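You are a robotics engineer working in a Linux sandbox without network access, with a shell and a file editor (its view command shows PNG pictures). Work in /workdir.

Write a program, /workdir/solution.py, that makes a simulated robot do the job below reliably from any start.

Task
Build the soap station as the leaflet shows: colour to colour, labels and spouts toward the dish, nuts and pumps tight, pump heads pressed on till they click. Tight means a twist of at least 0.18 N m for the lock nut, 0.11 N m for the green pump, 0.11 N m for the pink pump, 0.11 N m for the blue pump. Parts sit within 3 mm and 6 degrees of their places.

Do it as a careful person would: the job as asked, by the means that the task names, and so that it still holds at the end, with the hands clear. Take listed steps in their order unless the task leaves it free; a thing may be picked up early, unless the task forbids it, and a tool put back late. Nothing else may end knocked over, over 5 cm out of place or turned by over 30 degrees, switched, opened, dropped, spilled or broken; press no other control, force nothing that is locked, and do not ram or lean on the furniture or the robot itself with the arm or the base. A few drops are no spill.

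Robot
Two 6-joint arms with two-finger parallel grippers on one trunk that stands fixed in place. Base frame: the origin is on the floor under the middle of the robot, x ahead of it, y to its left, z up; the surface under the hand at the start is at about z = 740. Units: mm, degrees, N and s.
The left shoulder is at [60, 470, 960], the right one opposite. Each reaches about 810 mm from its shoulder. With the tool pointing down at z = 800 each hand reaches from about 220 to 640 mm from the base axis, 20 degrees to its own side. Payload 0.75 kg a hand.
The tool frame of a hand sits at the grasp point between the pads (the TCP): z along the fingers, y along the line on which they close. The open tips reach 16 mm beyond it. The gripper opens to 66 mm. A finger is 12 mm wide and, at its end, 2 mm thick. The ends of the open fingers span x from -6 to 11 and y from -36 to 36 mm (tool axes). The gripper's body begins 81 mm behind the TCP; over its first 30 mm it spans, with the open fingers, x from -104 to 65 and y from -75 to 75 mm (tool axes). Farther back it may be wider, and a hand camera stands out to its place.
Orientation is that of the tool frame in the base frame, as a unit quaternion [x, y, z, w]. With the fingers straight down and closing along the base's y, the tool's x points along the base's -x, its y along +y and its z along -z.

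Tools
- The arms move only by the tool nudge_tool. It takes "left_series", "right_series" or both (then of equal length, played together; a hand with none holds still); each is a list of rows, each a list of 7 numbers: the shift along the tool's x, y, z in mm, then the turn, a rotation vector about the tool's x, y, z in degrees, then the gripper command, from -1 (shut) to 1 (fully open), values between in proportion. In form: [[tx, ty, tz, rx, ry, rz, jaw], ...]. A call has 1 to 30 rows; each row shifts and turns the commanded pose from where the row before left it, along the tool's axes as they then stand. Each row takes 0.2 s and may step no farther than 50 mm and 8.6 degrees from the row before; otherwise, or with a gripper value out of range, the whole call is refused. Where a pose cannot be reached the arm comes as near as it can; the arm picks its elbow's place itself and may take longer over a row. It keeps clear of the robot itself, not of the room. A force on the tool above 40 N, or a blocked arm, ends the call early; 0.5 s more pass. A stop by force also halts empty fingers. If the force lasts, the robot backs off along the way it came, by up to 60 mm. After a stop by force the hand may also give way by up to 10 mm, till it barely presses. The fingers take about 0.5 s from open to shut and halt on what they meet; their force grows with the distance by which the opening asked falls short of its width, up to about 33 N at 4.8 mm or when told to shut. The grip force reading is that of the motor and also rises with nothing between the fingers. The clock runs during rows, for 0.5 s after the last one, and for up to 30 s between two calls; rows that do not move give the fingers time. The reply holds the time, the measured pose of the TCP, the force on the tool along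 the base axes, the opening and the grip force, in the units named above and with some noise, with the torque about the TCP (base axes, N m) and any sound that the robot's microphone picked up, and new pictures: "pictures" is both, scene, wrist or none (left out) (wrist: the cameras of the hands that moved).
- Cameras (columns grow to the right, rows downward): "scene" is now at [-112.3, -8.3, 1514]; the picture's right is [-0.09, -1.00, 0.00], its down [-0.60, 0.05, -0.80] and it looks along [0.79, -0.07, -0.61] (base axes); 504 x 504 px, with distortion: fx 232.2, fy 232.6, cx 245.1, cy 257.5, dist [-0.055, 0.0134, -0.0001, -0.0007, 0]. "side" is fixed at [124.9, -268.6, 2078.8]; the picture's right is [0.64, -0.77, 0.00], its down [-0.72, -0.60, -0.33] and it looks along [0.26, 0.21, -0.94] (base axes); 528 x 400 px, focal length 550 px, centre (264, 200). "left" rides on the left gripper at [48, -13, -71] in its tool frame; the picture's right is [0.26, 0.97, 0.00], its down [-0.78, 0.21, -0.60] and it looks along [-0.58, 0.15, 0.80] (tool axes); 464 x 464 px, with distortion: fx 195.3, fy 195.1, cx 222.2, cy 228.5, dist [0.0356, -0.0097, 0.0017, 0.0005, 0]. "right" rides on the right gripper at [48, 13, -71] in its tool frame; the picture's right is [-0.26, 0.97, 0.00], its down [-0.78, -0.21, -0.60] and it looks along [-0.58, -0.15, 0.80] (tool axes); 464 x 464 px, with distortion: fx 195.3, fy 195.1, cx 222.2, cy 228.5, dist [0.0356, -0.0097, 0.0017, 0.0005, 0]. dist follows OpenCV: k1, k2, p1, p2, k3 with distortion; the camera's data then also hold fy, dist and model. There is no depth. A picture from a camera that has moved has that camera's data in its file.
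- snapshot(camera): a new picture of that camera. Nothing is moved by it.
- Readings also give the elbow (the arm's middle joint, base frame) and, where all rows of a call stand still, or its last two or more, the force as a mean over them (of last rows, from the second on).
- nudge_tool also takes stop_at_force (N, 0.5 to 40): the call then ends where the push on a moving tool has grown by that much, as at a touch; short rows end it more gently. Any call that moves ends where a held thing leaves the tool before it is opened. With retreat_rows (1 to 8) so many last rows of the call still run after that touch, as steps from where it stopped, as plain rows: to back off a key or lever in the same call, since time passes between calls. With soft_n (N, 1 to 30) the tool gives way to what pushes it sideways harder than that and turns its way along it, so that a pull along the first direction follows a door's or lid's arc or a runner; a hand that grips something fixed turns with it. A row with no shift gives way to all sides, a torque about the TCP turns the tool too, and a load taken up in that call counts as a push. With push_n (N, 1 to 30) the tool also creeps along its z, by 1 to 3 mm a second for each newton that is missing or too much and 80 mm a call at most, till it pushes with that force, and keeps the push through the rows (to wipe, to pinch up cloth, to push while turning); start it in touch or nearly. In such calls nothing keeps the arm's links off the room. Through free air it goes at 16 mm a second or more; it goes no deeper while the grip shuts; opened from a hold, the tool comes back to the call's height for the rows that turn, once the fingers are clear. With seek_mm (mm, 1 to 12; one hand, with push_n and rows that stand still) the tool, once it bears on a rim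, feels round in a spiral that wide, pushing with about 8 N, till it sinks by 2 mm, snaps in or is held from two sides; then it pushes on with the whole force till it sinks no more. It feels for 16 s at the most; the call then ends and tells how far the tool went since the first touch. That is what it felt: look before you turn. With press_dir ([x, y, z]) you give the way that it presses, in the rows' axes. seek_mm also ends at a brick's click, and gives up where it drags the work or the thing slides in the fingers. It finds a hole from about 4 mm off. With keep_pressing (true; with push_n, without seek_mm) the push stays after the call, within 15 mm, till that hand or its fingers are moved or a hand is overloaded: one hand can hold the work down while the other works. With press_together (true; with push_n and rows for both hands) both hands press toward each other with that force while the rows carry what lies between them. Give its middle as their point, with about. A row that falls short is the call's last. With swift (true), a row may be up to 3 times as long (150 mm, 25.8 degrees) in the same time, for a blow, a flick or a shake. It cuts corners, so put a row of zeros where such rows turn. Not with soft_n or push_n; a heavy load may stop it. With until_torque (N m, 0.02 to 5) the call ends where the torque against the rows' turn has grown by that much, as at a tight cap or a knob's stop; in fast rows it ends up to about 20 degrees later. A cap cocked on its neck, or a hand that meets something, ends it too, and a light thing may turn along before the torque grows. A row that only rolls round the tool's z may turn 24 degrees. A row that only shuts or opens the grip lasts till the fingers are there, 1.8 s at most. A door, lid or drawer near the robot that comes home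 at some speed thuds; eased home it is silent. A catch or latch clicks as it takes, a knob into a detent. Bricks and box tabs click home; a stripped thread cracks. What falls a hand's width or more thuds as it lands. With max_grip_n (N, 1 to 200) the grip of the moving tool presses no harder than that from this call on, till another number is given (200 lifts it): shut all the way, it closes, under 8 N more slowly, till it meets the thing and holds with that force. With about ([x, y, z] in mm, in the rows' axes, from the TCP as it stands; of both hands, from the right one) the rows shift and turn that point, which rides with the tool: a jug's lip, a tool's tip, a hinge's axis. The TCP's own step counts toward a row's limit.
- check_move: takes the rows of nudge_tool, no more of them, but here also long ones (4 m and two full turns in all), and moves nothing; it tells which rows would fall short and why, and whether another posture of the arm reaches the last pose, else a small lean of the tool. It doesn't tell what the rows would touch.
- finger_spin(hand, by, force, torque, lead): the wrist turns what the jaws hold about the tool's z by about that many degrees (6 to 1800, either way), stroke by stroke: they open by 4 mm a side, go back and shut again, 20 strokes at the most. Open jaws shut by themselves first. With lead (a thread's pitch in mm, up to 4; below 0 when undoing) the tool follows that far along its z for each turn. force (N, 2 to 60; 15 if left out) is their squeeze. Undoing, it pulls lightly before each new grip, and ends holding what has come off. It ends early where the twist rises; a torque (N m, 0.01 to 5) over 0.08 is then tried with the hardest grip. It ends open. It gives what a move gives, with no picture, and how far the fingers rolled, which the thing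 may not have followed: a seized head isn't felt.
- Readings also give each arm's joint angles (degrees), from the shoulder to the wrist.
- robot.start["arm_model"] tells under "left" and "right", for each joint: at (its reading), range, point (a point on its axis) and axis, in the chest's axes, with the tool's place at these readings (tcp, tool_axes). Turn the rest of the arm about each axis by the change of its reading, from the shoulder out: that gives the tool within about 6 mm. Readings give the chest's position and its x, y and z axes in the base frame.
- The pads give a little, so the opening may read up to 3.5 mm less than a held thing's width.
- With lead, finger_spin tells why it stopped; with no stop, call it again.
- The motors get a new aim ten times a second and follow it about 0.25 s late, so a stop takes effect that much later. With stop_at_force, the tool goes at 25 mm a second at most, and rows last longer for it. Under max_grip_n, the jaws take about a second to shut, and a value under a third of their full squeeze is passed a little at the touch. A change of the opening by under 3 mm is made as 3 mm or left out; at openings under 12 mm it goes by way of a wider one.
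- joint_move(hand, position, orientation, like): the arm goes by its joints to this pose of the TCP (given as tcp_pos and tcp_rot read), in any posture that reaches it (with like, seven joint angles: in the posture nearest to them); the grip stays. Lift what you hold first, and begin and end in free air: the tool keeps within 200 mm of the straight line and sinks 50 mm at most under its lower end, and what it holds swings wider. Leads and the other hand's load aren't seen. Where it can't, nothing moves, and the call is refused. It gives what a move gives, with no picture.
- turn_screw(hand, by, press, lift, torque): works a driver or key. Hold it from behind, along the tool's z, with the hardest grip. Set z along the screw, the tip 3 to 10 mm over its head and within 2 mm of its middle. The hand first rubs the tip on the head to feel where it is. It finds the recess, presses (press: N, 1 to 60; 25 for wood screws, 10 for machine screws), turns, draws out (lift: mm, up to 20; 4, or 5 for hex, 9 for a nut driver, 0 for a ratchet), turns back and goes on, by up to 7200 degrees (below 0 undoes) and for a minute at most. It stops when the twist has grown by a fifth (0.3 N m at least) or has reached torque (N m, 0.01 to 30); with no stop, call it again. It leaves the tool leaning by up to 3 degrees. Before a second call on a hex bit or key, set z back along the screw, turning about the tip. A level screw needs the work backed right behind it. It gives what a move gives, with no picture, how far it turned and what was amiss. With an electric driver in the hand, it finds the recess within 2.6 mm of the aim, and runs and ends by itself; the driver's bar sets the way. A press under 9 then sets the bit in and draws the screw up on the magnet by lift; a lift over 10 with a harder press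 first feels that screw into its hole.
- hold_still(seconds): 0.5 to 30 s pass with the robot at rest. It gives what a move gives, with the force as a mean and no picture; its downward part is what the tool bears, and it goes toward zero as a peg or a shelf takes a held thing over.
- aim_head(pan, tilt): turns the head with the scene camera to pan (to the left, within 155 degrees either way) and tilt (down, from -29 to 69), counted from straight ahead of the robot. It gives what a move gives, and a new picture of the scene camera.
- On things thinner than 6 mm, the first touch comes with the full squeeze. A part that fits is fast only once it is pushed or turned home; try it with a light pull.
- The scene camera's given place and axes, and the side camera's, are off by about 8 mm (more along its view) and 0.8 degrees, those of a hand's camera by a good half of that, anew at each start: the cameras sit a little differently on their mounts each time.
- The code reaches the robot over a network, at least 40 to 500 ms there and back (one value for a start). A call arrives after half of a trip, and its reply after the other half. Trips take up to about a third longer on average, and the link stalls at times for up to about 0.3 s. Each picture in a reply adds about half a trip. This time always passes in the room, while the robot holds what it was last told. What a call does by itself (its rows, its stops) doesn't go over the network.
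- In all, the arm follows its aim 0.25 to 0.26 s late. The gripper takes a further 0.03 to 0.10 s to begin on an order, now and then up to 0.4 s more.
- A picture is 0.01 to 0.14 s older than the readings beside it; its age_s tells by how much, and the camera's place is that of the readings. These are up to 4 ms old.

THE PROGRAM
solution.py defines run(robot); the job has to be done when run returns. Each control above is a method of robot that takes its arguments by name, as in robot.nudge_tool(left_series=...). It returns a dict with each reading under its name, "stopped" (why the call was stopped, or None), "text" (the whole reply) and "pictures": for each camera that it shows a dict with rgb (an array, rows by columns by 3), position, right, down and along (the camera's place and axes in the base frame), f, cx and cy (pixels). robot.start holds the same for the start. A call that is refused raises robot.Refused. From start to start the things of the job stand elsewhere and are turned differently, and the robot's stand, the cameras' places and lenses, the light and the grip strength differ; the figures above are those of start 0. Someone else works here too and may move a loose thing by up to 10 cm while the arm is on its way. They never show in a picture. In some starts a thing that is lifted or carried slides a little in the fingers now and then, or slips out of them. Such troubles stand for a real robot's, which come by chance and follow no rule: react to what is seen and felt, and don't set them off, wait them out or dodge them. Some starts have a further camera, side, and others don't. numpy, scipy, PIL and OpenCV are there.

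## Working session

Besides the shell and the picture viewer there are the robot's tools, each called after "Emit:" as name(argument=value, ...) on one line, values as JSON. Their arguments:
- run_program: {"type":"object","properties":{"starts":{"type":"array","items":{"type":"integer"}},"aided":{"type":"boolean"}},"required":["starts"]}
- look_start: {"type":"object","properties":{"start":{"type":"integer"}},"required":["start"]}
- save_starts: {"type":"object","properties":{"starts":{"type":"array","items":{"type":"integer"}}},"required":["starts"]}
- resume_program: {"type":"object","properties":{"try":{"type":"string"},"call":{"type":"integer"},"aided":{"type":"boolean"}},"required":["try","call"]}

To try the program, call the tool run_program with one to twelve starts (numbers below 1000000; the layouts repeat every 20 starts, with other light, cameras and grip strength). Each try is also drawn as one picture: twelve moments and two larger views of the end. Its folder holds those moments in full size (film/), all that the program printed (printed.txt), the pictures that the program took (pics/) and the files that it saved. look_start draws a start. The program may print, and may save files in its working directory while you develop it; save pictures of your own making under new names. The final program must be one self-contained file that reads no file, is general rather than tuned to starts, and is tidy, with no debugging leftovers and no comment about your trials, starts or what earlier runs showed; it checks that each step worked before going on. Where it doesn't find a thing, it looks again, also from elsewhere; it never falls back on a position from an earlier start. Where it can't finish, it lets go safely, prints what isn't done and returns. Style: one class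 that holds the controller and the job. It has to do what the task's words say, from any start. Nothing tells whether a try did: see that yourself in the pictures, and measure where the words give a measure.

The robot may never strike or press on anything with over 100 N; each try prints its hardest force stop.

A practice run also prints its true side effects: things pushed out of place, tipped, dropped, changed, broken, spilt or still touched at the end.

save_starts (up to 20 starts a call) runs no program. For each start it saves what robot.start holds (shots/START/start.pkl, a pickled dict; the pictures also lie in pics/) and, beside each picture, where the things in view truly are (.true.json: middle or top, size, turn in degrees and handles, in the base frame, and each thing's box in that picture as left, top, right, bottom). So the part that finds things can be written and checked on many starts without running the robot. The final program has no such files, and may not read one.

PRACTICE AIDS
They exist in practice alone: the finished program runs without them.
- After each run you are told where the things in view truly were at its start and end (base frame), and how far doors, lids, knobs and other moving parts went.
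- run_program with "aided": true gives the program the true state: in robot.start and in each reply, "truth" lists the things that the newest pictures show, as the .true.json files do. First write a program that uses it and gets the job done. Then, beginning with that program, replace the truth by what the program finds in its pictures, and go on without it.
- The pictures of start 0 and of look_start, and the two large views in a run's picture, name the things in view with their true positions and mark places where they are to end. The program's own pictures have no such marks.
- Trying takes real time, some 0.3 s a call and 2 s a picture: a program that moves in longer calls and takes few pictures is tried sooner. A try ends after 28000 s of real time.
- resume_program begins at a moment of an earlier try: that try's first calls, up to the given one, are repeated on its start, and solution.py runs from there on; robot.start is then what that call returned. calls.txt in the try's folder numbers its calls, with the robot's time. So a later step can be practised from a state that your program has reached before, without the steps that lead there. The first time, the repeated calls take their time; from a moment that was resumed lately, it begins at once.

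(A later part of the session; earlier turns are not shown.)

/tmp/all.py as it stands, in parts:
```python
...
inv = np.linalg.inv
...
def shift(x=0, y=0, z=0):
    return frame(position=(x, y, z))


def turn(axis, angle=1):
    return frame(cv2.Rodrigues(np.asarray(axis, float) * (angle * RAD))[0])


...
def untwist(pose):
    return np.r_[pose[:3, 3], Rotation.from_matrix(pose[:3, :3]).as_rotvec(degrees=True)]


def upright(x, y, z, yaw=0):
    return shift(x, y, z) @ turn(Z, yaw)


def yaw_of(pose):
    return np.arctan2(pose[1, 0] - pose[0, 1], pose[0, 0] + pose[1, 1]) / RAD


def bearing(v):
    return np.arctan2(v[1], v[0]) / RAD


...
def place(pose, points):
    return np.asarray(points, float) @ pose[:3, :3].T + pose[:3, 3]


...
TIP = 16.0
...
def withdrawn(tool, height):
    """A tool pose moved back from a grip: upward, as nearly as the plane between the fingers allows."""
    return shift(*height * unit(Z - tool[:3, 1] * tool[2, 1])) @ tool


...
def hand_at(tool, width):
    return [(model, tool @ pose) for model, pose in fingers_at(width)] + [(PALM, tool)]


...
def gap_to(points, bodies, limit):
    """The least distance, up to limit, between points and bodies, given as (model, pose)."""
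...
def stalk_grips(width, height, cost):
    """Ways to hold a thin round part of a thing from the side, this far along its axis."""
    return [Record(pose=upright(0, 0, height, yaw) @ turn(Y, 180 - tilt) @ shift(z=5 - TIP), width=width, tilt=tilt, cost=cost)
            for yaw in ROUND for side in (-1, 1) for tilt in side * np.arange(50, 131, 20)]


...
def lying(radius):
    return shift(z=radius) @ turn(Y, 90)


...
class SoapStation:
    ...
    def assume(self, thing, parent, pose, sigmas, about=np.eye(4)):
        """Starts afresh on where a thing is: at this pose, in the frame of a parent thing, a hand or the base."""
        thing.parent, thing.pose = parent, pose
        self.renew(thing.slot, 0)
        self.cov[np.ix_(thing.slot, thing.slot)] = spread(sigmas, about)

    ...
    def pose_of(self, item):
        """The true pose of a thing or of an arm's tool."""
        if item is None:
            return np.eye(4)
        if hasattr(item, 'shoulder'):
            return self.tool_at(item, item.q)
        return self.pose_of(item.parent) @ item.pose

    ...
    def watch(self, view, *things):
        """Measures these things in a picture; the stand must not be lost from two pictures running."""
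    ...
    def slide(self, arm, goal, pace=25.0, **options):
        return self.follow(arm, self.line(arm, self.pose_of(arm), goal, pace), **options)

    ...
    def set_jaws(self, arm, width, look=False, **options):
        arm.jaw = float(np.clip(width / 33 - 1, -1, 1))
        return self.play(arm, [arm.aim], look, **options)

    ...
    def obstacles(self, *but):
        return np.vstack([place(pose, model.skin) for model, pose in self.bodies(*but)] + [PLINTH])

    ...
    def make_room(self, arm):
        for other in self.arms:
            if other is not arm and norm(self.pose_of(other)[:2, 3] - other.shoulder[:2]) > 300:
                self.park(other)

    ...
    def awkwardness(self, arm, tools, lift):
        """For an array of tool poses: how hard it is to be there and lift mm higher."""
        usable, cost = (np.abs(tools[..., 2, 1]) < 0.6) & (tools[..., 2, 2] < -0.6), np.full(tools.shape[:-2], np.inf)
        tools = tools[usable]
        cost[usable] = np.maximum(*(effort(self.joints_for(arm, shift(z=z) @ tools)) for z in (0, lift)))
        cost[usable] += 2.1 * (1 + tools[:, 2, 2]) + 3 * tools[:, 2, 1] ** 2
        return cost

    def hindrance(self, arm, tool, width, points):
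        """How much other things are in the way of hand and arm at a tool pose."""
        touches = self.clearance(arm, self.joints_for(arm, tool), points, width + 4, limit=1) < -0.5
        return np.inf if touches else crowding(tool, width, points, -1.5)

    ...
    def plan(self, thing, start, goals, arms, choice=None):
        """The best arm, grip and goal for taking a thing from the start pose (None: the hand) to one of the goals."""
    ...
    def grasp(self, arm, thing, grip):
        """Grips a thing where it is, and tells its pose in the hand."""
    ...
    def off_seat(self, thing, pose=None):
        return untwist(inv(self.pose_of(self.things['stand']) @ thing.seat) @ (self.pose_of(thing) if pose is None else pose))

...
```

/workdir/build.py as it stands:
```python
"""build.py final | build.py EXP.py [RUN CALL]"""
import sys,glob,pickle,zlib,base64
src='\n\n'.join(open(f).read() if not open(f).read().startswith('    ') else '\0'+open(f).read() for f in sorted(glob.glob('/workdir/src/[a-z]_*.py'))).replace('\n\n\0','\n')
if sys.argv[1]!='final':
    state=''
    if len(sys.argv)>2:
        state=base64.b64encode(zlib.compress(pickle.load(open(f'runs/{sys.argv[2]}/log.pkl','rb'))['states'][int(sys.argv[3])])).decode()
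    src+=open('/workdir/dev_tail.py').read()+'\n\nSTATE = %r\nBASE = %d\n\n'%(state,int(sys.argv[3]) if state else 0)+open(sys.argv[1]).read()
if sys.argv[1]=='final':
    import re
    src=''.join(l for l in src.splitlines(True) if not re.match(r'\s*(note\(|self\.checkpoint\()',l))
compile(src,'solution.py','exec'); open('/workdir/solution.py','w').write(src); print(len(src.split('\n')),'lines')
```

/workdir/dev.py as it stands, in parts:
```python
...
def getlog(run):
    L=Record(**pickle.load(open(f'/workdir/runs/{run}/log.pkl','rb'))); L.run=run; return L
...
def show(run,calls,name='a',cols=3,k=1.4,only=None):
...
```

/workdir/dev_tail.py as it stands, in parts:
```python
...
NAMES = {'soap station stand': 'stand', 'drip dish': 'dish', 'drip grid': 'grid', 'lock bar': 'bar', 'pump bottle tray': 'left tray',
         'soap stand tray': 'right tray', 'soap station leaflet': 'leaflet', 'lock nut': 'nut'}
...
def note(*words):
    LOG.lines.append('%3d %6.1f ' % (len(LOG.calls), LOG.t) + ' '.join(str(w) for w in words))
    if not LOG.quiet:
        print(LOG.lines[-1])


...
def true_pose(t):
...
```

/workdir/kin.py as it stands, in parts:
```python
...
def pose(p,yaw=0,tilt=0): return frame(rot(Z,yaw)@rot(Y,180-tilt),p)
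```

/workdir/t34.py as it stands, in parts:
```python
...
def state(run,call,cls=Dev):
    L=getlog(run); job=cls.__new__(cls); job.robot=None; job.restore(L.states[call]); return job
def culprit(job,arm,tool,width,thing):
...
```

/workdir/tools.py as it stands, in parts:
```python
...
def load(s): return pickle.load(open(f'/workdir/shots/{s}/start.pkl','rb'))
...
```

```bash
cd /workdir && python tr.py 028_start197 700 900 | grep -v "fit " | grep -v " press " | cut -c1-150 | tail -32; cat x10.py; cat dev.py | head -60
```

```text
704 plan green head 0.7 left 20
713 gripped green head 22 of 22.8 [0.1 -0.4 0.2 0 -0.1 0.1]
719 hover [1.8 1.2 14.5 0.5 -0.5 0.2] >9.3 >8.5 >7.7 >7.4
724 down [-3 -2.2 7.3 -0.1 0.4 -0.2]
729 nudge_tool {'heard': 'snap'}
732 left [0.7 0.8 2.1 -1 0.5 -9.4]
732 ===== put green head
732 truth green pump head [-55.5 36.1 136 -10]
732 plan pink head 1.2 left 10
740 gripped pink head 21.9 of 22.8 [0.7 0.2 0.2 -0.2 0.3 0.1]
748 hover [0 -0.4 11.4 0.4 0.7 -0.3] >9.3 >8.4 >8.3 >7.8
753 down [-1.9 -0.5 8.1 -0.1 0.3 0.2]
754 nudge_tool {'the left tool went since the first touch': [-3, 4.6, -2.8]}
755 sought [2 2 5.2 -0.8 1.1 -0.1]
756 down [2.8 4.5 5.4 0.2 0.5 0.1]
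763 nudge_tool {'heard': 'snap'}
766 left [0.5 0.2 0.1 -0.4 0.3 0.2]
766 ===== put pink head
766 truth pink pump head [-0.7 36.5 135 9]
766 plan blue head 1.4 left 0
774 gripped blue head 21.9 of 22.8 [0.4 -0.1 1.3 0.1 -0.3 0]
778 hover [0.1 -0.7 15.4 0.4 0.1 0] >10.2 >7.9 >6.1
782 down [-0.8 -1.5 6.1 0.2 0.2 -0.1]
785 nudge_tool {'heard': 'snap'}
788 left [0 -0.5 0.5 -0.2 0.6 -0.1]
788 ===== put blue head
788 truth blue pump head [57 35.5 136 0]
791 confirm green head share 0.57 [0.7 -0.1 0.5 -0.7 0.2 -9.4] share 0.56 [0.8 0.1 0.4 0.8 0 -9.4]
791 confirm pink head share 0.55 [-0.1 0.2 1.4 -1.7 0.8 6.3] share 0.59 [-0.4 -0.4 1.3 -3.7 1.8 8.2]
791 confirm blue head share 0.66 [0.3 -0.5 0.3 0.3 0.2 -0.4] share 0.70 [-1.1 -0.4 0.4 0.8 7.7 -1.1]
791 truth blue pump head [57 35.5 136 0]
795 cpu 120
def experiment(s):
    s.from_truth(); T=s.things
    for a in s.arms:
        a.jaw=1.0; s.follow(a, s.swing(a, a.q, s.joints_for(a, pointing(a.shoulder + (250, 40 * a.side, 70), 0)), 44))
    s.read(s.robot.aim_head(pan=5,tilt=50))
    for n in list(T):
        if n not in ('stand','left tray','right tray'): del T[n]
        elif n!='stand': s.assume(T[n],None,T[n].pose,(8,8,.3,.1,.1,4))
    for a in s.arms:
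        for v in s.look_round(a,T['stand'].pose[:3,3]+(0,0,20),6): s.see_fingers(v); s.see(v,T['stand'],.6)
        tray=T[a.name+' tray']; note('tray')
        for v in s.look_round(a,tray.pose[:3,3]+(0,0,25),5,(280,330)): s.see_fingers(v); s.see(v,T['stand'],.6); s.see(v,tray,.45)
        s.park(a)
    s.checkpoint('surveyed')
import glob
open('/tmp/all.py','w').write('\n'.join(open(_f).read() for _f in sorted(glob.glob('/workdir/src/[a-z]_*.py')))); exec(compile(open('/tmp/all.py').read(),'/tmp/all.py','exec'))
import pickle, json, time
from tools import load, truth, save, sheet, zoom, pic
np.set_printoptions(precision=2,suppress=True,linewidth=200)
SH={'left':np.array([60,470,960.]),'right':np.array([60,-470,960.])}
def tcp(r,h): return frame(Rotation.from_quat(r[h+'_tcp_rot']).as_matrix(),r[h+'_tcp_pos'])
def draw(view,items,k=3,crop=True,behind=(),size=None):
    S=[project_edges(view,m,p,behind) for m,p in items]; S=[s for s in S if s is not None]
    im=cv2.resize(view.rgb.clip(0,255).astype('uint8'),None,fx=k,fy=k,interpolation=cv2.INTER_CUBIC)
    for s in S:
        o,pl=find_edges(view,s,2)
        for (u,v),a,b in zip(s.uv,o,pl):
            cv2.circle(im,(int((u+.5)*k),int((v+.5)*k)),1,(0,255,255) if b>.2 and abs(a)<1 else (255,0,0),-1)
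    if crop and S:
        uv=np.vstack([s.uv for s in S]); c=(uv.min(0)+uv.max(0))/2; r=(uv.max(0)-uv.min(0)).max()/2+12
        im=cv2.getRectSubPix(im,(int(2*r*k),int(2*r*k)),tuple(float(x) for x in (c*k).round()))
    if size: im=cv2.resize(im,(size,size),interpolation=cv2.INTER_AREA if im.shape[0]>size else cv2.INTER_CUBIC)
    return im
def darkmask(view):
    m=(blurred(view,1).max(2)<62).astype('uint8'); m=cv2.morphologyEx(m,cv2.MORPH_OPEN,np.ones((7,7)))
    view.covered=cv2.dilate(m,np.ones((9,9))).astype('float32')
from scipy.optimize import least_squares
from scipy.spatial import cKDTree
import inspect
def refine_dims(fn,names,obs,rounds=3,fixed={},bias=True):
    """obs: list of [view,pose,cov,behind]; poses are refitted (prior: the given pose), dims updated"""
    g={k:p.default for k,p in inspect.signature(fn).parameters.items()}; g.update(fixed)
    for it in range(rounds):
        M=fn(**g); Ms=[fn(**{**g,k:g[k]+.002}) for k in names]
        n=len(names)+1; H=np.eye(n)*.05; b=np.zeros(n); rms=[]
        if not bias: H[-1,-1]=1e9
        for v,T,cov,beh in obs:
            f=fit_pose(v,M,T,cov,beh,search=False); s=project_edges(v,M,f.pose,beh)
            if s is None: continue
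            o,pl=find_edges(v,s,2.5); w=2*s.weight*pl/(1+(o/.9)**2)**2
            A=np.einsum('ni,nij->nj',s.normal,s.motion); B=[]
            for m in Ms:
                P=visible_edges(m,inv(f.pose)[:3,3])[0]; d,i=cKDTree(P).query(s.points)
                B.append(np.where(d<.02,np.einsum('nj,nj->n',A[:,:3],P[i]-s.points)/.002,0))
            B=np.array(B+[(s.cue[:,3]==0)*np.sign(s.cue[:,:3].sum(1).round(3))]).T
            Pi=inv(cov+1e-8*np.eye(6)); away=untwist(inv(T)@f.pose)
            Haa=inv((A.T*w)@A+Pi); Hab=(A.T*w)@B
            H+=(B.T*w)@B-Hab.T@Haa@Hab; b+=B.T@(w*o)-Hab.T@Haa@(A.T@(w*o)-Pi@away); rms.append(np.sqrt((w*o*o).sum()/w.sum()))
        d=np.linalg.solve(H,b); sd=np.sqrt(np.diag(inv(H)))
        for k,x in zip(names,d): g[k]+=x
        print(' '.join('%s=%.2f(%.2f)'%(k,g[k],e) for k,e in zip(names,sd)),'bias %.2f'%d[-1],'rms %.2f'%np.mean(rms))
    return g
def getlog(run):
    L=Record(**pickle.load(open(f'/workdir/runs/{run}/log.pkl','rb'))); L.run=run; return L
def picture(L,call,cam):
    p=dict(L.calls[call-1][2]['pictures'][cam]); k=sum(1 for c in L.calls[call:] if isinstance(c[2],dict) and cam in c[2]['pictures']); f=sorted(glob.glob(f'/workdir/runs/{L.run}/pics/*_{cam}.png'))[-1-k]
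    p['rgb']=cv2.imread(f)[...,::-1]; assert p['rgb'].sum()==p['sum'],f
    return p
def fitview(L,f):
    v=make_view(picture(L,f['call'],f['arm'])); v.arm=Record(width=f['width'],mount=f['mount']); SoapStation.cover(None,v); v.pose=f['cam']; return v
def others(f,name):
    return [(model_of(n),inv(f['cam'])@p) for n,p in f['world'].items() if n!=name]
def show(run,calls,name='a',cols=3,k=1.4,only=None):
    L=getlog(run); ims=[]
```

```bash
cd /workdir && cat > x11.py <<'E'
def truths(s):
    T=s.robot.truth; st=next((true_pose(t) for t in T.values() if NAMES.get(t['name'],'')=='stand'),None)
    return [(t['name'],untwist(inv(st)@true_pose(t)).round(1)[[0,1,2,5]]) for t in T.values() if st is not None and ('head' in t['name'] or t['name'].endswith('pump'))]
def experiment(s):
    stand=s.things['stand']
    for name in ('green head','pink head'):
        thing=s.things[name]
        for _ in range(2):
            goal=s.pose_of(stand)@shift(*thing.pose[:3,3])
            way=s.plan(thing,s.pose_of(thing),[goal],s.arms)
            note('way',way.cost,way.grip.tilt,s.off_seat(thing))
            arm=way.arm; s.make_room(arm)
            hold=s.grasp(arm,thing,way.grip)
            axis=shift(*s.pose_of(thing)[:3,3]); err=s.off_seat(thing)[5]
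            q=arm.q; y0=yaw_of(s.pose_of(arm))
            s.slide(arm,axis@turn(Z,-err)@inv(axis)@s.pose_of(arm),4)
            note('turned',arm.q-q,s.reply[arm.name+'_ft_torque'],arm.width)
            s.assume(thing,stand,thing.pose@turn(Z,-err),(.5,.5,.5,.5,.5,6))
            s.set_jaws(arm,arm.width+12)
            s.watch(s.slide(arm,shift(z=40)@s.pose_of(arm),12,look=True),stand,thing)
            note('left',s.off_seat(thing),truths(s))
            if abs(s.off_seat(thing)[5])<2: break
E
python build.py x11.py 028_start197 791; ls runs | tail -3
```

```text
2223 lines
028_start195
028_start197
028_start199
```

Emit:
resume_program(try="028_start197", call=791, aided=true)

```text
start 197: the program ran to its end; ended at 1768 s after 27 calls; force stops 0; side effects: none; picture: runs/029_start197/film.png
truly, at the start (base frame, mm): soap station stand middle [561.0, 53.0, 800.0], turned 73.0 degrees; drip dish middle [476.0, -150.0, 752.0], turned 0.0 degrees; drip grid middle [476.0, -225.0, 754.0], turned 0.0 degrees; lock bar middle [526.0, -297.0, 760.0], turned 0.0 degrees; green pump bottle middle [562.0, 251.0, 800.0], turned -90.0 degrees; pink pump bottle middle [562.0, 399.0, 800.0], turned -90.0 degrees; blue pump bottle middle [562.0, 325.0, 800.0], turned -90.0 degrees; lock nut middle [579.0, -129.0, 753.0], turned -13.0 degrees; lock nut middle [596.0, -223.0, 753.0], turned -90.0 degrees; green pump middle [490.0, 325.0, 802.0], turned -90.0 degrees; green pump head middle [417.0, 250.0, 753.0], turned -25.0 degrees; pink pump middle [490.0, 251.0, 802.0], turned -90.0 degrees; pink pump head middle [417.0, 324.0, 753.0], turned -25.0 degrees; blue pump middle [490.0, 399.0, 802.0], turned -90.0 degrees; blue pump head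 middle [417.0, 398.0, 753.0], turned -25.0 degrees; pump bottle tray middle [526.0, 325.0, 779.0], turned -90.0 degrees
truly, at the end (base frame, mm): soap station stand middle [425.0, 42.0, 800.0], turned 85.0 degrees; drip dish middle [458.0, 39.0, 760.0], turned 85.0 degrees; drip grid middle [458.0, 39.0, 766.0], turned 85.0 degrees; lock bar middle [390.0, 44.0, 841.0], turned 84.0 degrees; green pump bottle middle [385.0, -12.0, 808.0], turned 87.0 degrees; pink pump bottle middle [390.0, 45.0, 808.0], turned 84.0 degrees; blue pump bottle middle [395.0, 102.0, 808.0], turned 85.0 degrees; lock nut middle [380.0, -61.0, 855.0], turned -51.0 degrees; lock nut middle [399.0, 150.0, 855.0], turned -7.0 degrees; green pump middle [385.0, -12.0, 833.0], turned -102.0 degrees; green pump head middle [406.0, -14.0, 886.0], turned 85.0 degrees; pink pump middle [390.0, 45.0, 833.0], turned -128.0 degrees; pink pump head middle [411.0, 44.0, 887.0], turned 86.0 degrees; blue pump middle [395.0, 102.0, 833.0], turned -125.0 degrees; blue pump head middle [416.0, 100.0, 885.0], turned 85.0 degrees; pump bottle tray middle [524.0, 326.0, 779.0], turned -90.0 degrees
```

```bash
cd /workdir && python tr.py 029_start197 | cut -c1-400; grep -h "left \[" runs/029_start197/trace.txt | cut -c1-600; python - <<'E'
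import pickle,numpy as np
L=pickle.load(open('runs/028_start197/log.pkl','rb'))
r=L['calls'][790][2]
for t in r['truth']:
    if 'pump' in t['name'] and 'bottle' not in t['name']: print(t['name'],t['centre'],t['yaw'])
E
```

```text
791 way 0.3 10 [0.6 -0.1 0.9 -1.1 0.2 -9.4]
802 gripped green head 21.9 of 22.8 [0.3 0.2 1.2 0.1 0.1 -0.1]
803 turned [-0.6 -1.2 2.3 1.5 -2.5 -10.2] [0.1, -0.1, -0.2] 21.9
805 left [0 0 0.8 -0.4 0.6 -0.3] [('green pump', array([-57.3, 35.1, 109 , 173])), ('green pump head', array([-57.4, 35.5, 136 , 0])), ('pink pump', array
805 way 0.2 0 [0 0.4 1.2 -0.7 0.3 2]
807 fit pink head SLID share 0.79 n 89 off 3.1 [0 0.4 1.6 -0.8 -0.6 7.1]
815 gripped pink head 21.9 of 22.8 [-1.3 0.9 1 -0.1 -0.3 -0.1]
816 turned [0 -0.4 0.7 -0.1 -0.8 9] [0.1, 0.2, 0.2] 21.9
818 left [0.7 0.5 2.7 -1.5 -1 1.2] [('green pump', array([-57.3, 35.1, 109 , 173])), ('green pump head', array([-57.4, 35.5, 136 , 0])), ('pink pump', arr
818 cpu 1
805 1743.9 left [-0.04  0.03  0.78 -0.36  0.62 -0.32] [('green pump', array([-57.3,  35.1, 109. , 173. ])), ('green pump head', array([-57.4,  35.5, 136. ,   0. ])), ('pink pump', array([ -1.1,  35. , 109. , 148. ])), ('pink pump head', array([ -0.7,  36.5, 136. ,   9. ])), ('blue pump', array([ 57.2,  35.1, 109. , 150. ])), ('blue pump head', array([ 57. ,  35.5, 136. ,   0. ]))]
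818 1768.0 left [ 0.74  0.51  2.73 -1.53 -1.01  1.17] [('green pump', array([-57.3,  35.1, 109. , 173. ])), ('green pump head', array([-57.4,  35.5, 136. ,   0. ])), ('pink pump', array([ -0.1,  35.1, 109. , 147. ])), ('pink pump head', array([  0.4,  35.6, 136. ,   1. ])), ('blue pump', array([ 57.2,  35.1, 109. , 150. ])), ('blue pump head', array([ 57. ,  35.5, 136. ,   0. ]))]
green pump [384.0, -11.0, 833.0] -104.0
green pump head [405.0, -17.0, 886.0] 75.0
pink pump [390.0, 44.0, 833.0] -127.0
pink pump head [410.0, 46.0, 887.0] 94.0
blue pump [395.0, 102.0, 833.0] -125.0
blue pump head [416.0, 100.0, 885.0] 85.0
```

```bash
cd /workdir && python tr.py 028_start199 0 900 | grep -v "fit " | cut -c1-150 | grep -n -i "bottle\|pump\|TROUBLE\|relay" | head -40; cat t36.py t34.py | cut -c1-220; ls runs/028_start199/pics | wc -l
```

```text
44:143 plan green bottle 0.5 left -10
45:151 gripped green bottle 20.3 of 22 [0.3 1.6 2.6 -0.2 0 -0.1]
49:165 ===== put green bottle
50:165 truth green pump bottle [-55.8 35 12 -1]
51:165 plan pink bottle 0.4 left 0
52:174 gripped pink bottle 20.8 of 22 [0.6 -0.1 -1.1 0 0.2 0.1]
56:188 ===== put pink bottle
57:188 truth pink pump bottle [0.2 35 12 -1]
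58:188 plan blue bottle 0.1 left 0
59:195 gripped blue bottle 20.8 of 22 [-1 -0.6 -0.8 0.4 -0.4 -0.3]
66:241 ===== put blue bottle
67:241 truth blue pump bottle [57.2 34 12 -1]
68:244 confirm green bottle share 0.63 [-0.1 -0.5 0.5 0.1 0 -1.8] share 0.74 [-0.7 1.5 0.7 1.1 0.4 -5.7]
69:249 confirm green bottle share 0.70 [0.1 -0.7 0.6 0 0 -0.8] share 0.69 [-1.6 1.1 0.8 1 0.9 -3.4]
70:249 confirm pink bottle share 0.73 [-0.8 0.2 0.5 0.1 0.1 -0.6] share 0.75 [-1.1 0.4 0.7 0.2 0.2 -1.3]
71:249 confirm blue bottle share 0.82 [-0.5 0.1 0.9 0.1 0.1 -0.3] share 0.83 [-0.3 -0.1 0.8 -0.1 0 -0.5]
72:249 ===== put blue bottle
73:249 truth blue pump bottle [57.2 34 12 -1]
136:498 plan pink pump 0.8 left 0
137:505 gripped pink pump 28.9 of 30 [-1.1 0.1 -0.4 0.1 0.1 -0.2]
141:520 ===== put pink pump
142:520 truth pink pump [-0.4 35.1 115 150]
146:549 twist pink pump 0.17
147:551 ===== screw pink pump
148:551 truth pink pump [-0.1 36.1 109 148]
149:551 plan blue pump 0.8 left 0
150:558 gripped blue pump 28.1 of 30 [-0.2 0.1 -0.1 -0.2 0.1 -0.4]
154:574 ===== put blue pump
155:574 truth blue pump [58.1 36.2 115 135]
159:600 twist blue pump 0.24
160:602 ===== screw blue pump
161:602 truth blue pump [56.2 34 109 134]
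162:602 relay green pump 6.3 left 50 [509.5 312.6 759 -54.3 77.6 54.3]
163:603 TROUBLE the green pump is not where it was
164:613 locate green pump share 0.66 n 130 [390.3 297.4 759.6 54.5 77.4 -54.5] 0
165:613 ===== put green pump
166:613 truth green pump [282.6 -29.5 70 115]
167:613 TROUBLE the green pump cannot be moved to a better place
168:622 locate green pump share 0.74 n 156 [390.3 297.4 759.7 54.4 77.5 -54.4] 0
169:622 ===== put green pump
from t34 import *
run=sys.argv[1]; L=getlog(run); job=state(run,min(L.states)); T=job.things
pump=T['green pump']; tray=job.trays[0]; print(untwist(pump.pose),untwist(tray.pose))
for n in list(T):
    if n.endswith('bottle') or n.endswith('pump') and T[n] is not pump or n in('dish','grid','bar','nut 1','nut 2'): del T[n]
T['stand'].pose=upright(tray.pose[0,3]-100,tray.pose[1,3]-270,740,90)
def sideways(width,z,depth,tilts,cost):
    return [Record(pose=upright(0,0,z,yaw)@turn(Y,180-tilt)@shift(z=depth-TIP),width=width,tilt=tilt,cost=cost) for yaw in ROUND for tilt in tilts]
A=list(pump.kind.grips); B=list(pump.kind.makeshifts)
B2=sideways(7.5,33,5,(50,60,70,80,90,100,110,120,130,-50,-60,-70,-80,-90,-100,-110,-120,-130),2)
C=[g for z in (-25,-58) for g in sideways(5,z,5,(50,70,90,110,130,-50,-70,-90,-110,-130),3)]
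D=[Record(pose=upright(0,0,9.2,yaw)@turn(Y,90)@turn(Z,s)@shift(z=-9-TIP),width=18.4,tilt=90,cost=3) for yaw in range(0,360,10) for s in (-90,90)]
rng=np.random.default_rng(1); pts=job.obstacles(pump); res=[]
def feasible(choice):
    best=np.inf
    for arm in job.arms[:1]:
        tools=pump.pose@np.array([g.pose for g in choice]); c=job.awkwardness(arm,tools,30)
        for k in np.argsort(c):
            if c[k]>=min(best,10): break
            best=min(best,c[k]+job.hindrance(arm,tools[k],choice[k].width,pts))
    return best
while len(res)<50:
    pump.pose=tray.pose@upright(rng.uniform(-75,5),rng.uniform(-75,75),4,rng.uniform(0,360))@lying(15)@shift(z=-9)
    if gap_to(pts,[(pump.model,pump.pose)],3)<0: continue
    r=[feasible(c) for c in (A,B,B2,C,D)]; res.append(r)
    if min(r[:2])>10 and min(r)>7: print(place(inv(tray.pose)@pump.pose,9*Z)[:2].round(),round(bearing(pump.pose[:3,2])),np.round(r,1))
res=np.array(res)<10; print(res.mean(0),'old',res[:,:2].any(1).mean(),'+B2',res[:,:3].any(1).mean(),'+tube',res[:,[0,1,3]].any(1).mean(),'+faces',res[:,[0,1,4]].any(1).mean(),'all',res.any(1).mean())
from dev import *
import sys
def state(run,call,cls=Dev):
    L=getlog(run); job=cls.__new__(cls); job.robot=None; job.restore(L.states[call]); return job
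def culprit(job,arm,tool,width,thing):
    out=[]
    for n,t in job.things.items():
        if t is thing: continue
        P=place(job.pose_of(t),t.model.skin); fr=[arm.base@l for l in links(ORIGIN,job.joints_for(arm,tool)+arm.offset)]
        for part,B in (('fingers',hand_at(tool,width+8)[:2]),('palm',hand_at(tool,width+8)[2:]),('forearm',[(FOREARM_BODY,fr[3])]),('way',[b for z in (15,40,70) for b in hand_at(withdrawn(tool,z),width+8)])):
            g=gap_to(P,B,6)
            if g<5: out.append('%s-%s %.1f'%(part,n,g))
    return out
def explain(job,step,top=8):
    T=job.things; d=T[step.name]; out=[]
    for arm in job.arms:
        for g in d.kind.grips:
            for yaw in range(0,360,d.model.period or 45):
                goal=T['stand'].pose@step.seat@turn(Z,yaw)
                c=job.awkwardness(arm,(d.pose@g.pose)[None],d.kind.lift)[0],job.awkwardness(arm,(goal@g.pose)[None],job.headroom(d))[0]
                if sum(c)<12: out.append((sum(c)+g.cost,arm,g,goal,c))
    for c,arm,g,goal,cs in sorted(out,key=lambda o:o[0])[:top]: print(arm.name,g.tilt,g.pose[:2,3].round(),np.round(cs,1),culprit(job,arm,d.pose@g.pose,g.width,d),culprit(job,arm,goal@g.pose,g.width,d))
if __name__=='__main__':
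    job=state('025_start122',60); job.things['stand'].pose=upright(407.1,80.6,740,88.1); explain(job,job.pending()[0])
    job=state('025_start128',56); job.things['stand'].pose=upright(488.4,78.9,740,-90.5); explain(job,job.pending()[0])
    job=state('025_start128',434); job.things['stand'].pose=upright(506,77.5,740,90); explain(job,job.pending()[0])
612
```

```bash
cd /workdir && python - <<'E'
import json,glob
for k in (19,11,1):
    print(k)
    seen={}
    for f in glob.glob(f'shots/{k}/pics/*.true.json')+glob.glob(f'shots/{k}/*.true.json'):
        d=json.load(open(f))
        for t in (d if isinstance(d,list) else d.get('things',[])):
            if 'pump' in t['name']: seen[t['name']]={a:b for a,b in t.items() if a not in('name','box')}
    for n,t in sorted(seen.items()): print('  ',n,t.get('centre'),t.get('yaw'),t.get('foot_top_z'),t.get('size'))
E
sed -n 60,90p dev.py | cut -c1-200
```

```text
19
   blue pump [390.0, 399.0, 802.0] -90.0 [748.0, 856.0] [30.0, 30.0, 108.0]
   blue pump bottle [479.0, 317.0, 800.0] 171.0 [744.0, 856.0] [44.0, 44.0, 112.0]
   blue pump head [317.0, 398.0, 753.0] -25.0 [744.0, 762.0] [23.0, 66.0, 18.0]
   green pump [412.0, 323.0, 759.0] 132.0 [744.0, 774.0] [30.0, 30.0, 108.0]
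   green pump bottle [462.0, 251.0, 800.0] -90.0 [744.0, 856.0] [44.0, 44.0, 112.0]
   green pump head [317.0, 250.0, 753.0] -25.0 [744.0, 762.0] [23.0, 66.0, 18.0]
   pink pump [390.0, 251.0, 802.0] -90.0 [748.0, 856.0] [30.0, 30.0, 108.0]
   pink pump bottle [462.0, 399.0, 800.0] -90.0 [744.0, 856.0] [44.0, 44.0, 112.0]
   pink pump head [317.0, 324.0, 753.0] -25.0 [744.0, 762.0] [23.0, 66.0, 18.0]
   pump bottle tray [426.0, 325.0, 779.0] -90.0 [740.0, 818.0] [228.0, 268.0, 78.0]
11
   blue pump [540.0, 449.0, 802.0] -90.0 [748.0, 856.0] [30.0, 30.0, 108.0]
   blue pump bottle [639.0, 372.0, 800.0] 116.0 [744.0, 856.0] [44.0, 44.0, 112.0]
   blue pump head [467.0, 448.0, 753.0] -25.0 [744.0, 762.0] [23.0, 66.0, 18.0]
   green pump [566.0, 357.0, 759.0] -124.0 [744.0, 774.0] [30.0, 30.0, 108.0]
   green pump bottle [612.0, 301.0, 800.0] -90.0 [744.0, 856.0] [44.0, 44.0, 112.0]
   green pump head [467.0, 300.0, 753.0] -25.0 [744.0, 762.0] [23.0, 66.0, 18.0]
   pink pump [540.0, 301.0, 802.0] -90.0 [748.0, 856.0] [30.0, 30.0, 108.0]
   pink pump bottle [612.0, 449.0, 800.0] -90.0 [744.0, 856.0] [44.0, 44.0, 112.0]
   pink pump head [467.0, 374.0, 753.0] -25.0 [744.0, 762.0] [23.0, 66.0, 18.0]
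   pump bottle tray [576.0, 375.0, 779.0] -90.0 [740.0, 818.0] [228.0, 268.0, 78.0]
1
   blue pump [422.0, 433.0, 761.0] 75.0 [736.0, 786.0] [30.0, 30.0, 108.0]
   blue pump bottle [462.0, 325.0, 800.0] -90.0 [744.0, 856.0] [44.0, 44.0, 112.0]
   blue pump head [317.0, 398.0, 753.0] -25.0 [744.0, 762.0] [23.0, 66.0, 18.0]
   green pump [390.0, 325.0, 802.0] -90.0 [748.0, 856.0] [30.0, 30.0, 108.0]
   green pump bottle [462.0, 251.0, 800.0] -90.0 [744.0, 856.0] [44.0, 44.0, 112.0]
   green pump head [317.0, 250.0, 753.0] -25.0 [744.0, 762.0] [23.0, 66.0, 18.0]
   pink pump [390.0, 251.0, 802.0] -90.0 [748.0, 856.0] [30.0, 30.0, 108.0]
   pink pump bottle [496.0, 390.0, 800.0] -95.0 [744.0, 856.0] [44.0, 44.0, 112.0]
   pink pump head [317.0, 324.0, 753.0] -25.0 [744.0, 762.0] [23.0, 66.0, 18.0]
   pump bottle tray [426.0, 325.0, 779.0] -90.0 [740.0, 818.0] [228.0, 268.0, 78.0]
    L=getlog(run); ims=[]
    calls=[next(k for k in range(c,c+50) if isinstance(L.calls[k-1][2],dict) and L.calls[k-1][2]['pictures']) for c in calls]
    for c in calls:
        F=[f for f in L.fits if f['call']==c]
        if not F:
            cam=list(L.calls[c-1][2]['pictures'])[0]; ims.append(cv2.resize(picture(L,c,cam)['rgb'].copy(),(int(464*k),)*2)); continue
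        v=fitview(L,F[-1]); im=cv2.resize(v.rgb.clip(0,255).astype('uint8'),None,fx=k,fy=k,interpolation=cv2.INTER_CUBIC)
        for f in {f['name']:f for f in F}.values():
            if f['name']=='fingers' or only is not None and f['name'] not in only: continue
            s=project_edges(v,model_of(f['name']),f['pose'],others(f,f['name']))
            if s is None: continue
            o,pl=find_edges(v,s,2)
            for (u,w),a,b in zip(s.uv,o,pl): cv2.circle(im,(int((u+.5)*k),int((w+.5)*k)),1 if k>1.3 else 0,((0,255,255) if f['good'] else (255,255,0)) if b>.2 and abs(a)<1 else (255,0,0),-1)
        cv2.drawContours(im,cv2.findContours(cv2.resize((v.covered>.5).astype('uint8'),im.shape[:2]),0,1)[0],-1,(160,120,0),1)
        ims.append(cv2.resize(im,(int(464*k),)*2))
    sheet(name,ims,cols,1,True,calls)

exec(compile(open('/workdir/dev_tail.py').read(),'dev_tail.py','exec'))
def offline(run,cls=None):
    L=getlog(run); job=(cls or Dev)(Record(start=L.start)); return L,job
def views_of(L,job,first=0,last=9999):
    for i,(n,a,r) in enumerate(L.calls):
        if not isinstance(r,dict) or not first<=i+1<=last or 'time_s' not in r: continue
        job.read(r)
        for arm in job.arms:
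            if arm.name in r['pictures']:
                v=make_view(picture(L,i+1,arm.name)); v.arm=arm; v.q=arm.q; v.call=i+1; v.width=arm.width; job.cover(v)
                job.renew(job.jitter,(.2,.2,.2,.08,.08,.08)); job.loosen(arm.slot[:6],.015); yield v
def closeups(run,items,cols=4,size=330,name='a'):
    """items: (call, thing)"""
    L=getlog(run); ims=[]
```

```bash
cd /workdir && python - <<'E'
from dev import *
L=getlog('028_start199')
last=None
for i,(n,a,r) in enumerate(L.calls):
    if isinstance(r,dict) and r['pictures']:
        for t in r.get('truth',[]):
            if t['name']=='green pump':
                cur=(t['centre'],t['yaw'])
                if cur!=last: print(i+1,r['time_s'],cur,np.array(r['left_tcp_pos']))
                last=cur
show('028_start199',[146,150,152,603,606,609],cols=3,k=1.0,only=[])
E
```

```text
3 7.3 ([412.0, 323.0, 759.0], 132.0) [ 308.2  509.8 1026.7]
152 392.5 ([412.0, 323.0, 759.0], 134.0) [464.5 251.4 881.7]
175 437.4 ([385.0, 314.0, 759.0], -160.0) [460.2 400.1 881.1]
559 1155.8 ([384.0, 314.0, 759.0], -160.0) [389.8 400.  931.6]
```

View /workdir/v/a.png

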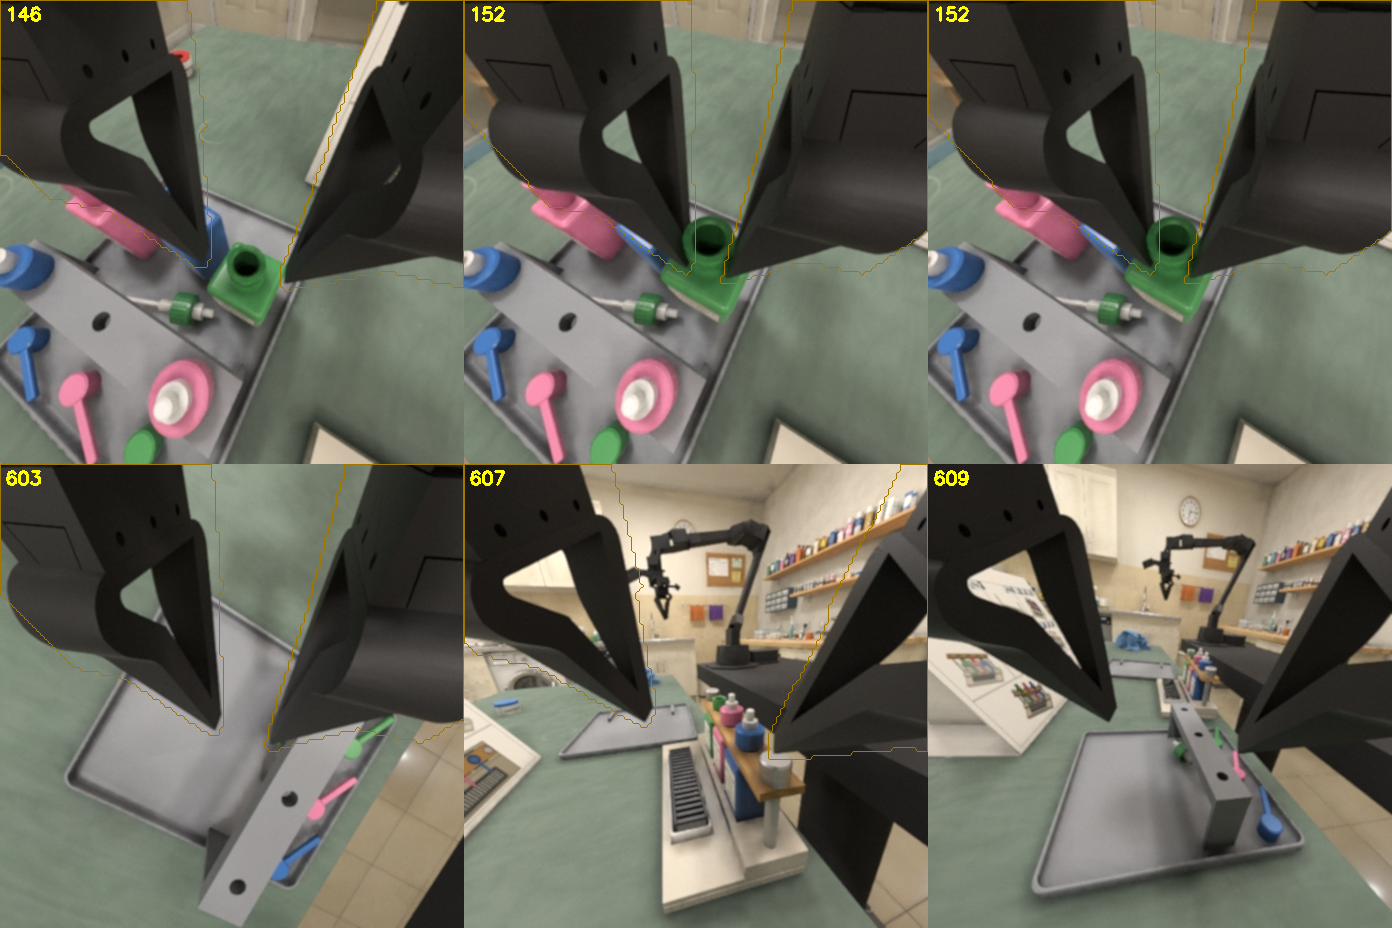

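```bash
cd /workdir && cat > t36.py <<'E'
from t34 import *
run=sys.argv[1]; L=getlog(run); job=state(run,int(sys.argv[2])); T=job.things
pump=T['green pump']; tray=job.trays[0]; print(untwist(pump.pose),untwist(tray.pose),untwist(T['stand'].pose))
A=list(pump.kind.grips); B=list(pump.kind.makeshifts)
C=stalk_grips(5,-65,3)
def faces(depth,slide):
    return [Record(pose=upright(0,0,9.2,yaw)@turn(Y,90)@turn(Z,s)@shift(x=slide,z=-depth-TIP),width=18.4,tilt=90,cost=3) for yaw in range(0,360,10) for s in (-90,90)]
D=faces(9,-4.5)
rng=np.random.default_rng(1); pts=job.obstacles(pump); res=[]
def feasible(choice):
    best=np.inf
    for arm in job.arms[:1]:
        tools=pump.pose@np.array([g.pose for g in choice]); c=job.awkwardness(arm,tools,30)
        for k in np.argsort(c):
            if c[k]>=min(best,10): break
            best=min(best,c[k]+job.hindrance(arm,tools[k],choice[k].width,pts))
    return best
print([feasible(c) for c in (A,B,C,D)])
while len(res)<70:
    pump.pose=tray.pose@upright(rng.uniform(-65,-5),rng.uniform(-75,75),4,rng.uniform(0,360))@lying(15)@shift(z=-9)
    if gap_to(pts,[(pump.model,pump.pose)],3)<0: continue
    r=[feasible(c) for c in (A,B,C,D)]; res.append(r)
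    if min(r[:2])>10: print(place(inv(tray.pose)@pump.pose,9*Z)[:2].round(),round(bearing(pump.pose[:3,2])),np.round(r,1))
res=np.array(res)<10; print(res.mean(0),'old',res[:,:2].any(1).mean(),'+end',res[:,:3].any(1).mean(),'+faces',res[:,[0,1,3]].any(1).mean(),'all',res.any(1).mean())
E
time python t36.py 028_start199 613
```

```text
[390.27 297.43 759.    54.52  77.51 -54.52] [427.62 326.66 740.     0.     0.     0.11] [330.93  32.68 739.82  -0.04  -0.09  84.65]
[inf, inf, inf, inf]
[-45.  43.] 109 [inf inf 5.5 inf]
[0.34 0.94 0.84 0.21] old 0.9857142857142858 +end 1.0 +faces 0.9857142857142858 all 1.0
real	0m26.445s
user	0m26.352s
sys	0m0.134s
```

```bash
cd /workdir && cat > t37.py <<'E'
from t34 import *
job=state('028_start199',613); T=job.things; pump=T['green pump']; arm=job.arms[0]
print(pump.pose.round(2), place(pump.pose,-70*Z))
for name,choice in (('stem',stalk_grips(7.5,33,2)),('tube25',stalk_grips(5,-25,2)),('tube58',stalk_grips(5,-58,2)),('tube65',stalk_grips(5,-65,2))):
    tools=pump.pose@np.array([g.pose for g in choice]); c=job.awkwardness(arm,tools,30)
    pts=job.obstacles(pump); out=[]
    for k in np.flatnonzero(c<20):
        gap=gap_to(pts,[b for z in (0,15,40,70) for b in hand_at(withdrawn(tools[k],z),choice[k].width+8)],6)
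        out.append((gap,k))
    for gap,k in sorted(out)[::-1][:3]: print(name,'gap %.1f c %.1f'%(gap,c[k]),tools[k][:3,2].round(2),tools[k][:3,1].round(2),culprit(job,arm,tools[k],choice[k].width,pump))
E
python t37.py
```

```text
[[  0.     0.94   0.34 390.27]
 [ -0.     0.34  -0.94 297.43]
 [ -1.     0.     0.   759.  ]
 [  0.     0.     0.     1.  ]] [366.61 363.31 759.  ]
stem gap -6.4 c 2.6 [-0.58  0.48 -0.66] [-0.82 -0.29  0.5 ] ['fingers-bottle tray -6.4', 'way-bottle tray -1.9']
stem gap -6.4 c 2.3 [-0.58  0.48 -0.66] [ 0.82  0.29 -0.5 ] ['fingers-bottle tray -6.4', 'way-bottle tray -2.3']
stem gap -6.4 c 1.5 [ 0.03 -0.67 -0.74] [-0.91 -0.33  0.26] ['fingers-bottle tray -6.4', 'palm-bottle tray -28.2', 'way-bottle tray -10.0']
tube25 gap -5.1 c 1.6 [ 0.03 -0.67 -0.74] [ 0.91  0.33 -0.26] ['fingers-bottle tray -5.1', 'palm-bottle tray -21.0', 'way-bottle tray -6.2']
tube25 gap -7.1 c 0.5 [-0.24 -0.09 -0.97] [ 0.91  0.33 -0.26] ['fingers-bottle tray -7.1', 'palm-bottle tray 0.2', 'way-bottle tray -6.9']
tube25 gap -7.2 c 0.8 [ 0.24  0.09 -0.97] [0.91 0.33 0.26] ['fingers-bottle tray -7.2', 'way-bottle tray -6.8']
tube58 gap -2.9 c 3.2 [ 0.47  0.17 -0.87] [0.82 0.29 0.5 ] ['fingers-bottle tray -2.9', 'way-bottle tray 2.2']
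tube58 gap -3.2 c 3.5 [ 0.47  0.17 -0.87] [-0.82 -0.29 -0.5 ] ['fingers-bottle tray -3.2', 'way-bottle tray 0.9']
tube58 gap -6.4 c 0.5 [-0.24 -0.09 -0.97] [ 0.91  0.33 -0.26] ['fingers-bottle tray -6.4', 'palm-bottle tray 0.2', 'way-bottle tray -5.1']
tube65 gap -1.5 c 3.5 [ 0.47  0.17 -0.87] [0.82 0.29 0.5 ] ['fingers-bottle tray -1.5', 'way-bottle tray 4.4']
tube65 gap -1.5 c 3.7 [ 0.47  0.17 -0.87] [-0.82 -0.29 -0.5 ] ['fingers-bottle tray -1.5', 'way-bottle tray 3.1']
tube65 gap -5.9 c 1.9 [-0.14 -0.73 -0.66] [ 0.82  0.29 -0.5 ] ['fingers-bottle tray -5.9', 'palm-bottle tray -16.2', 'way-bottle tray -5.5']
```

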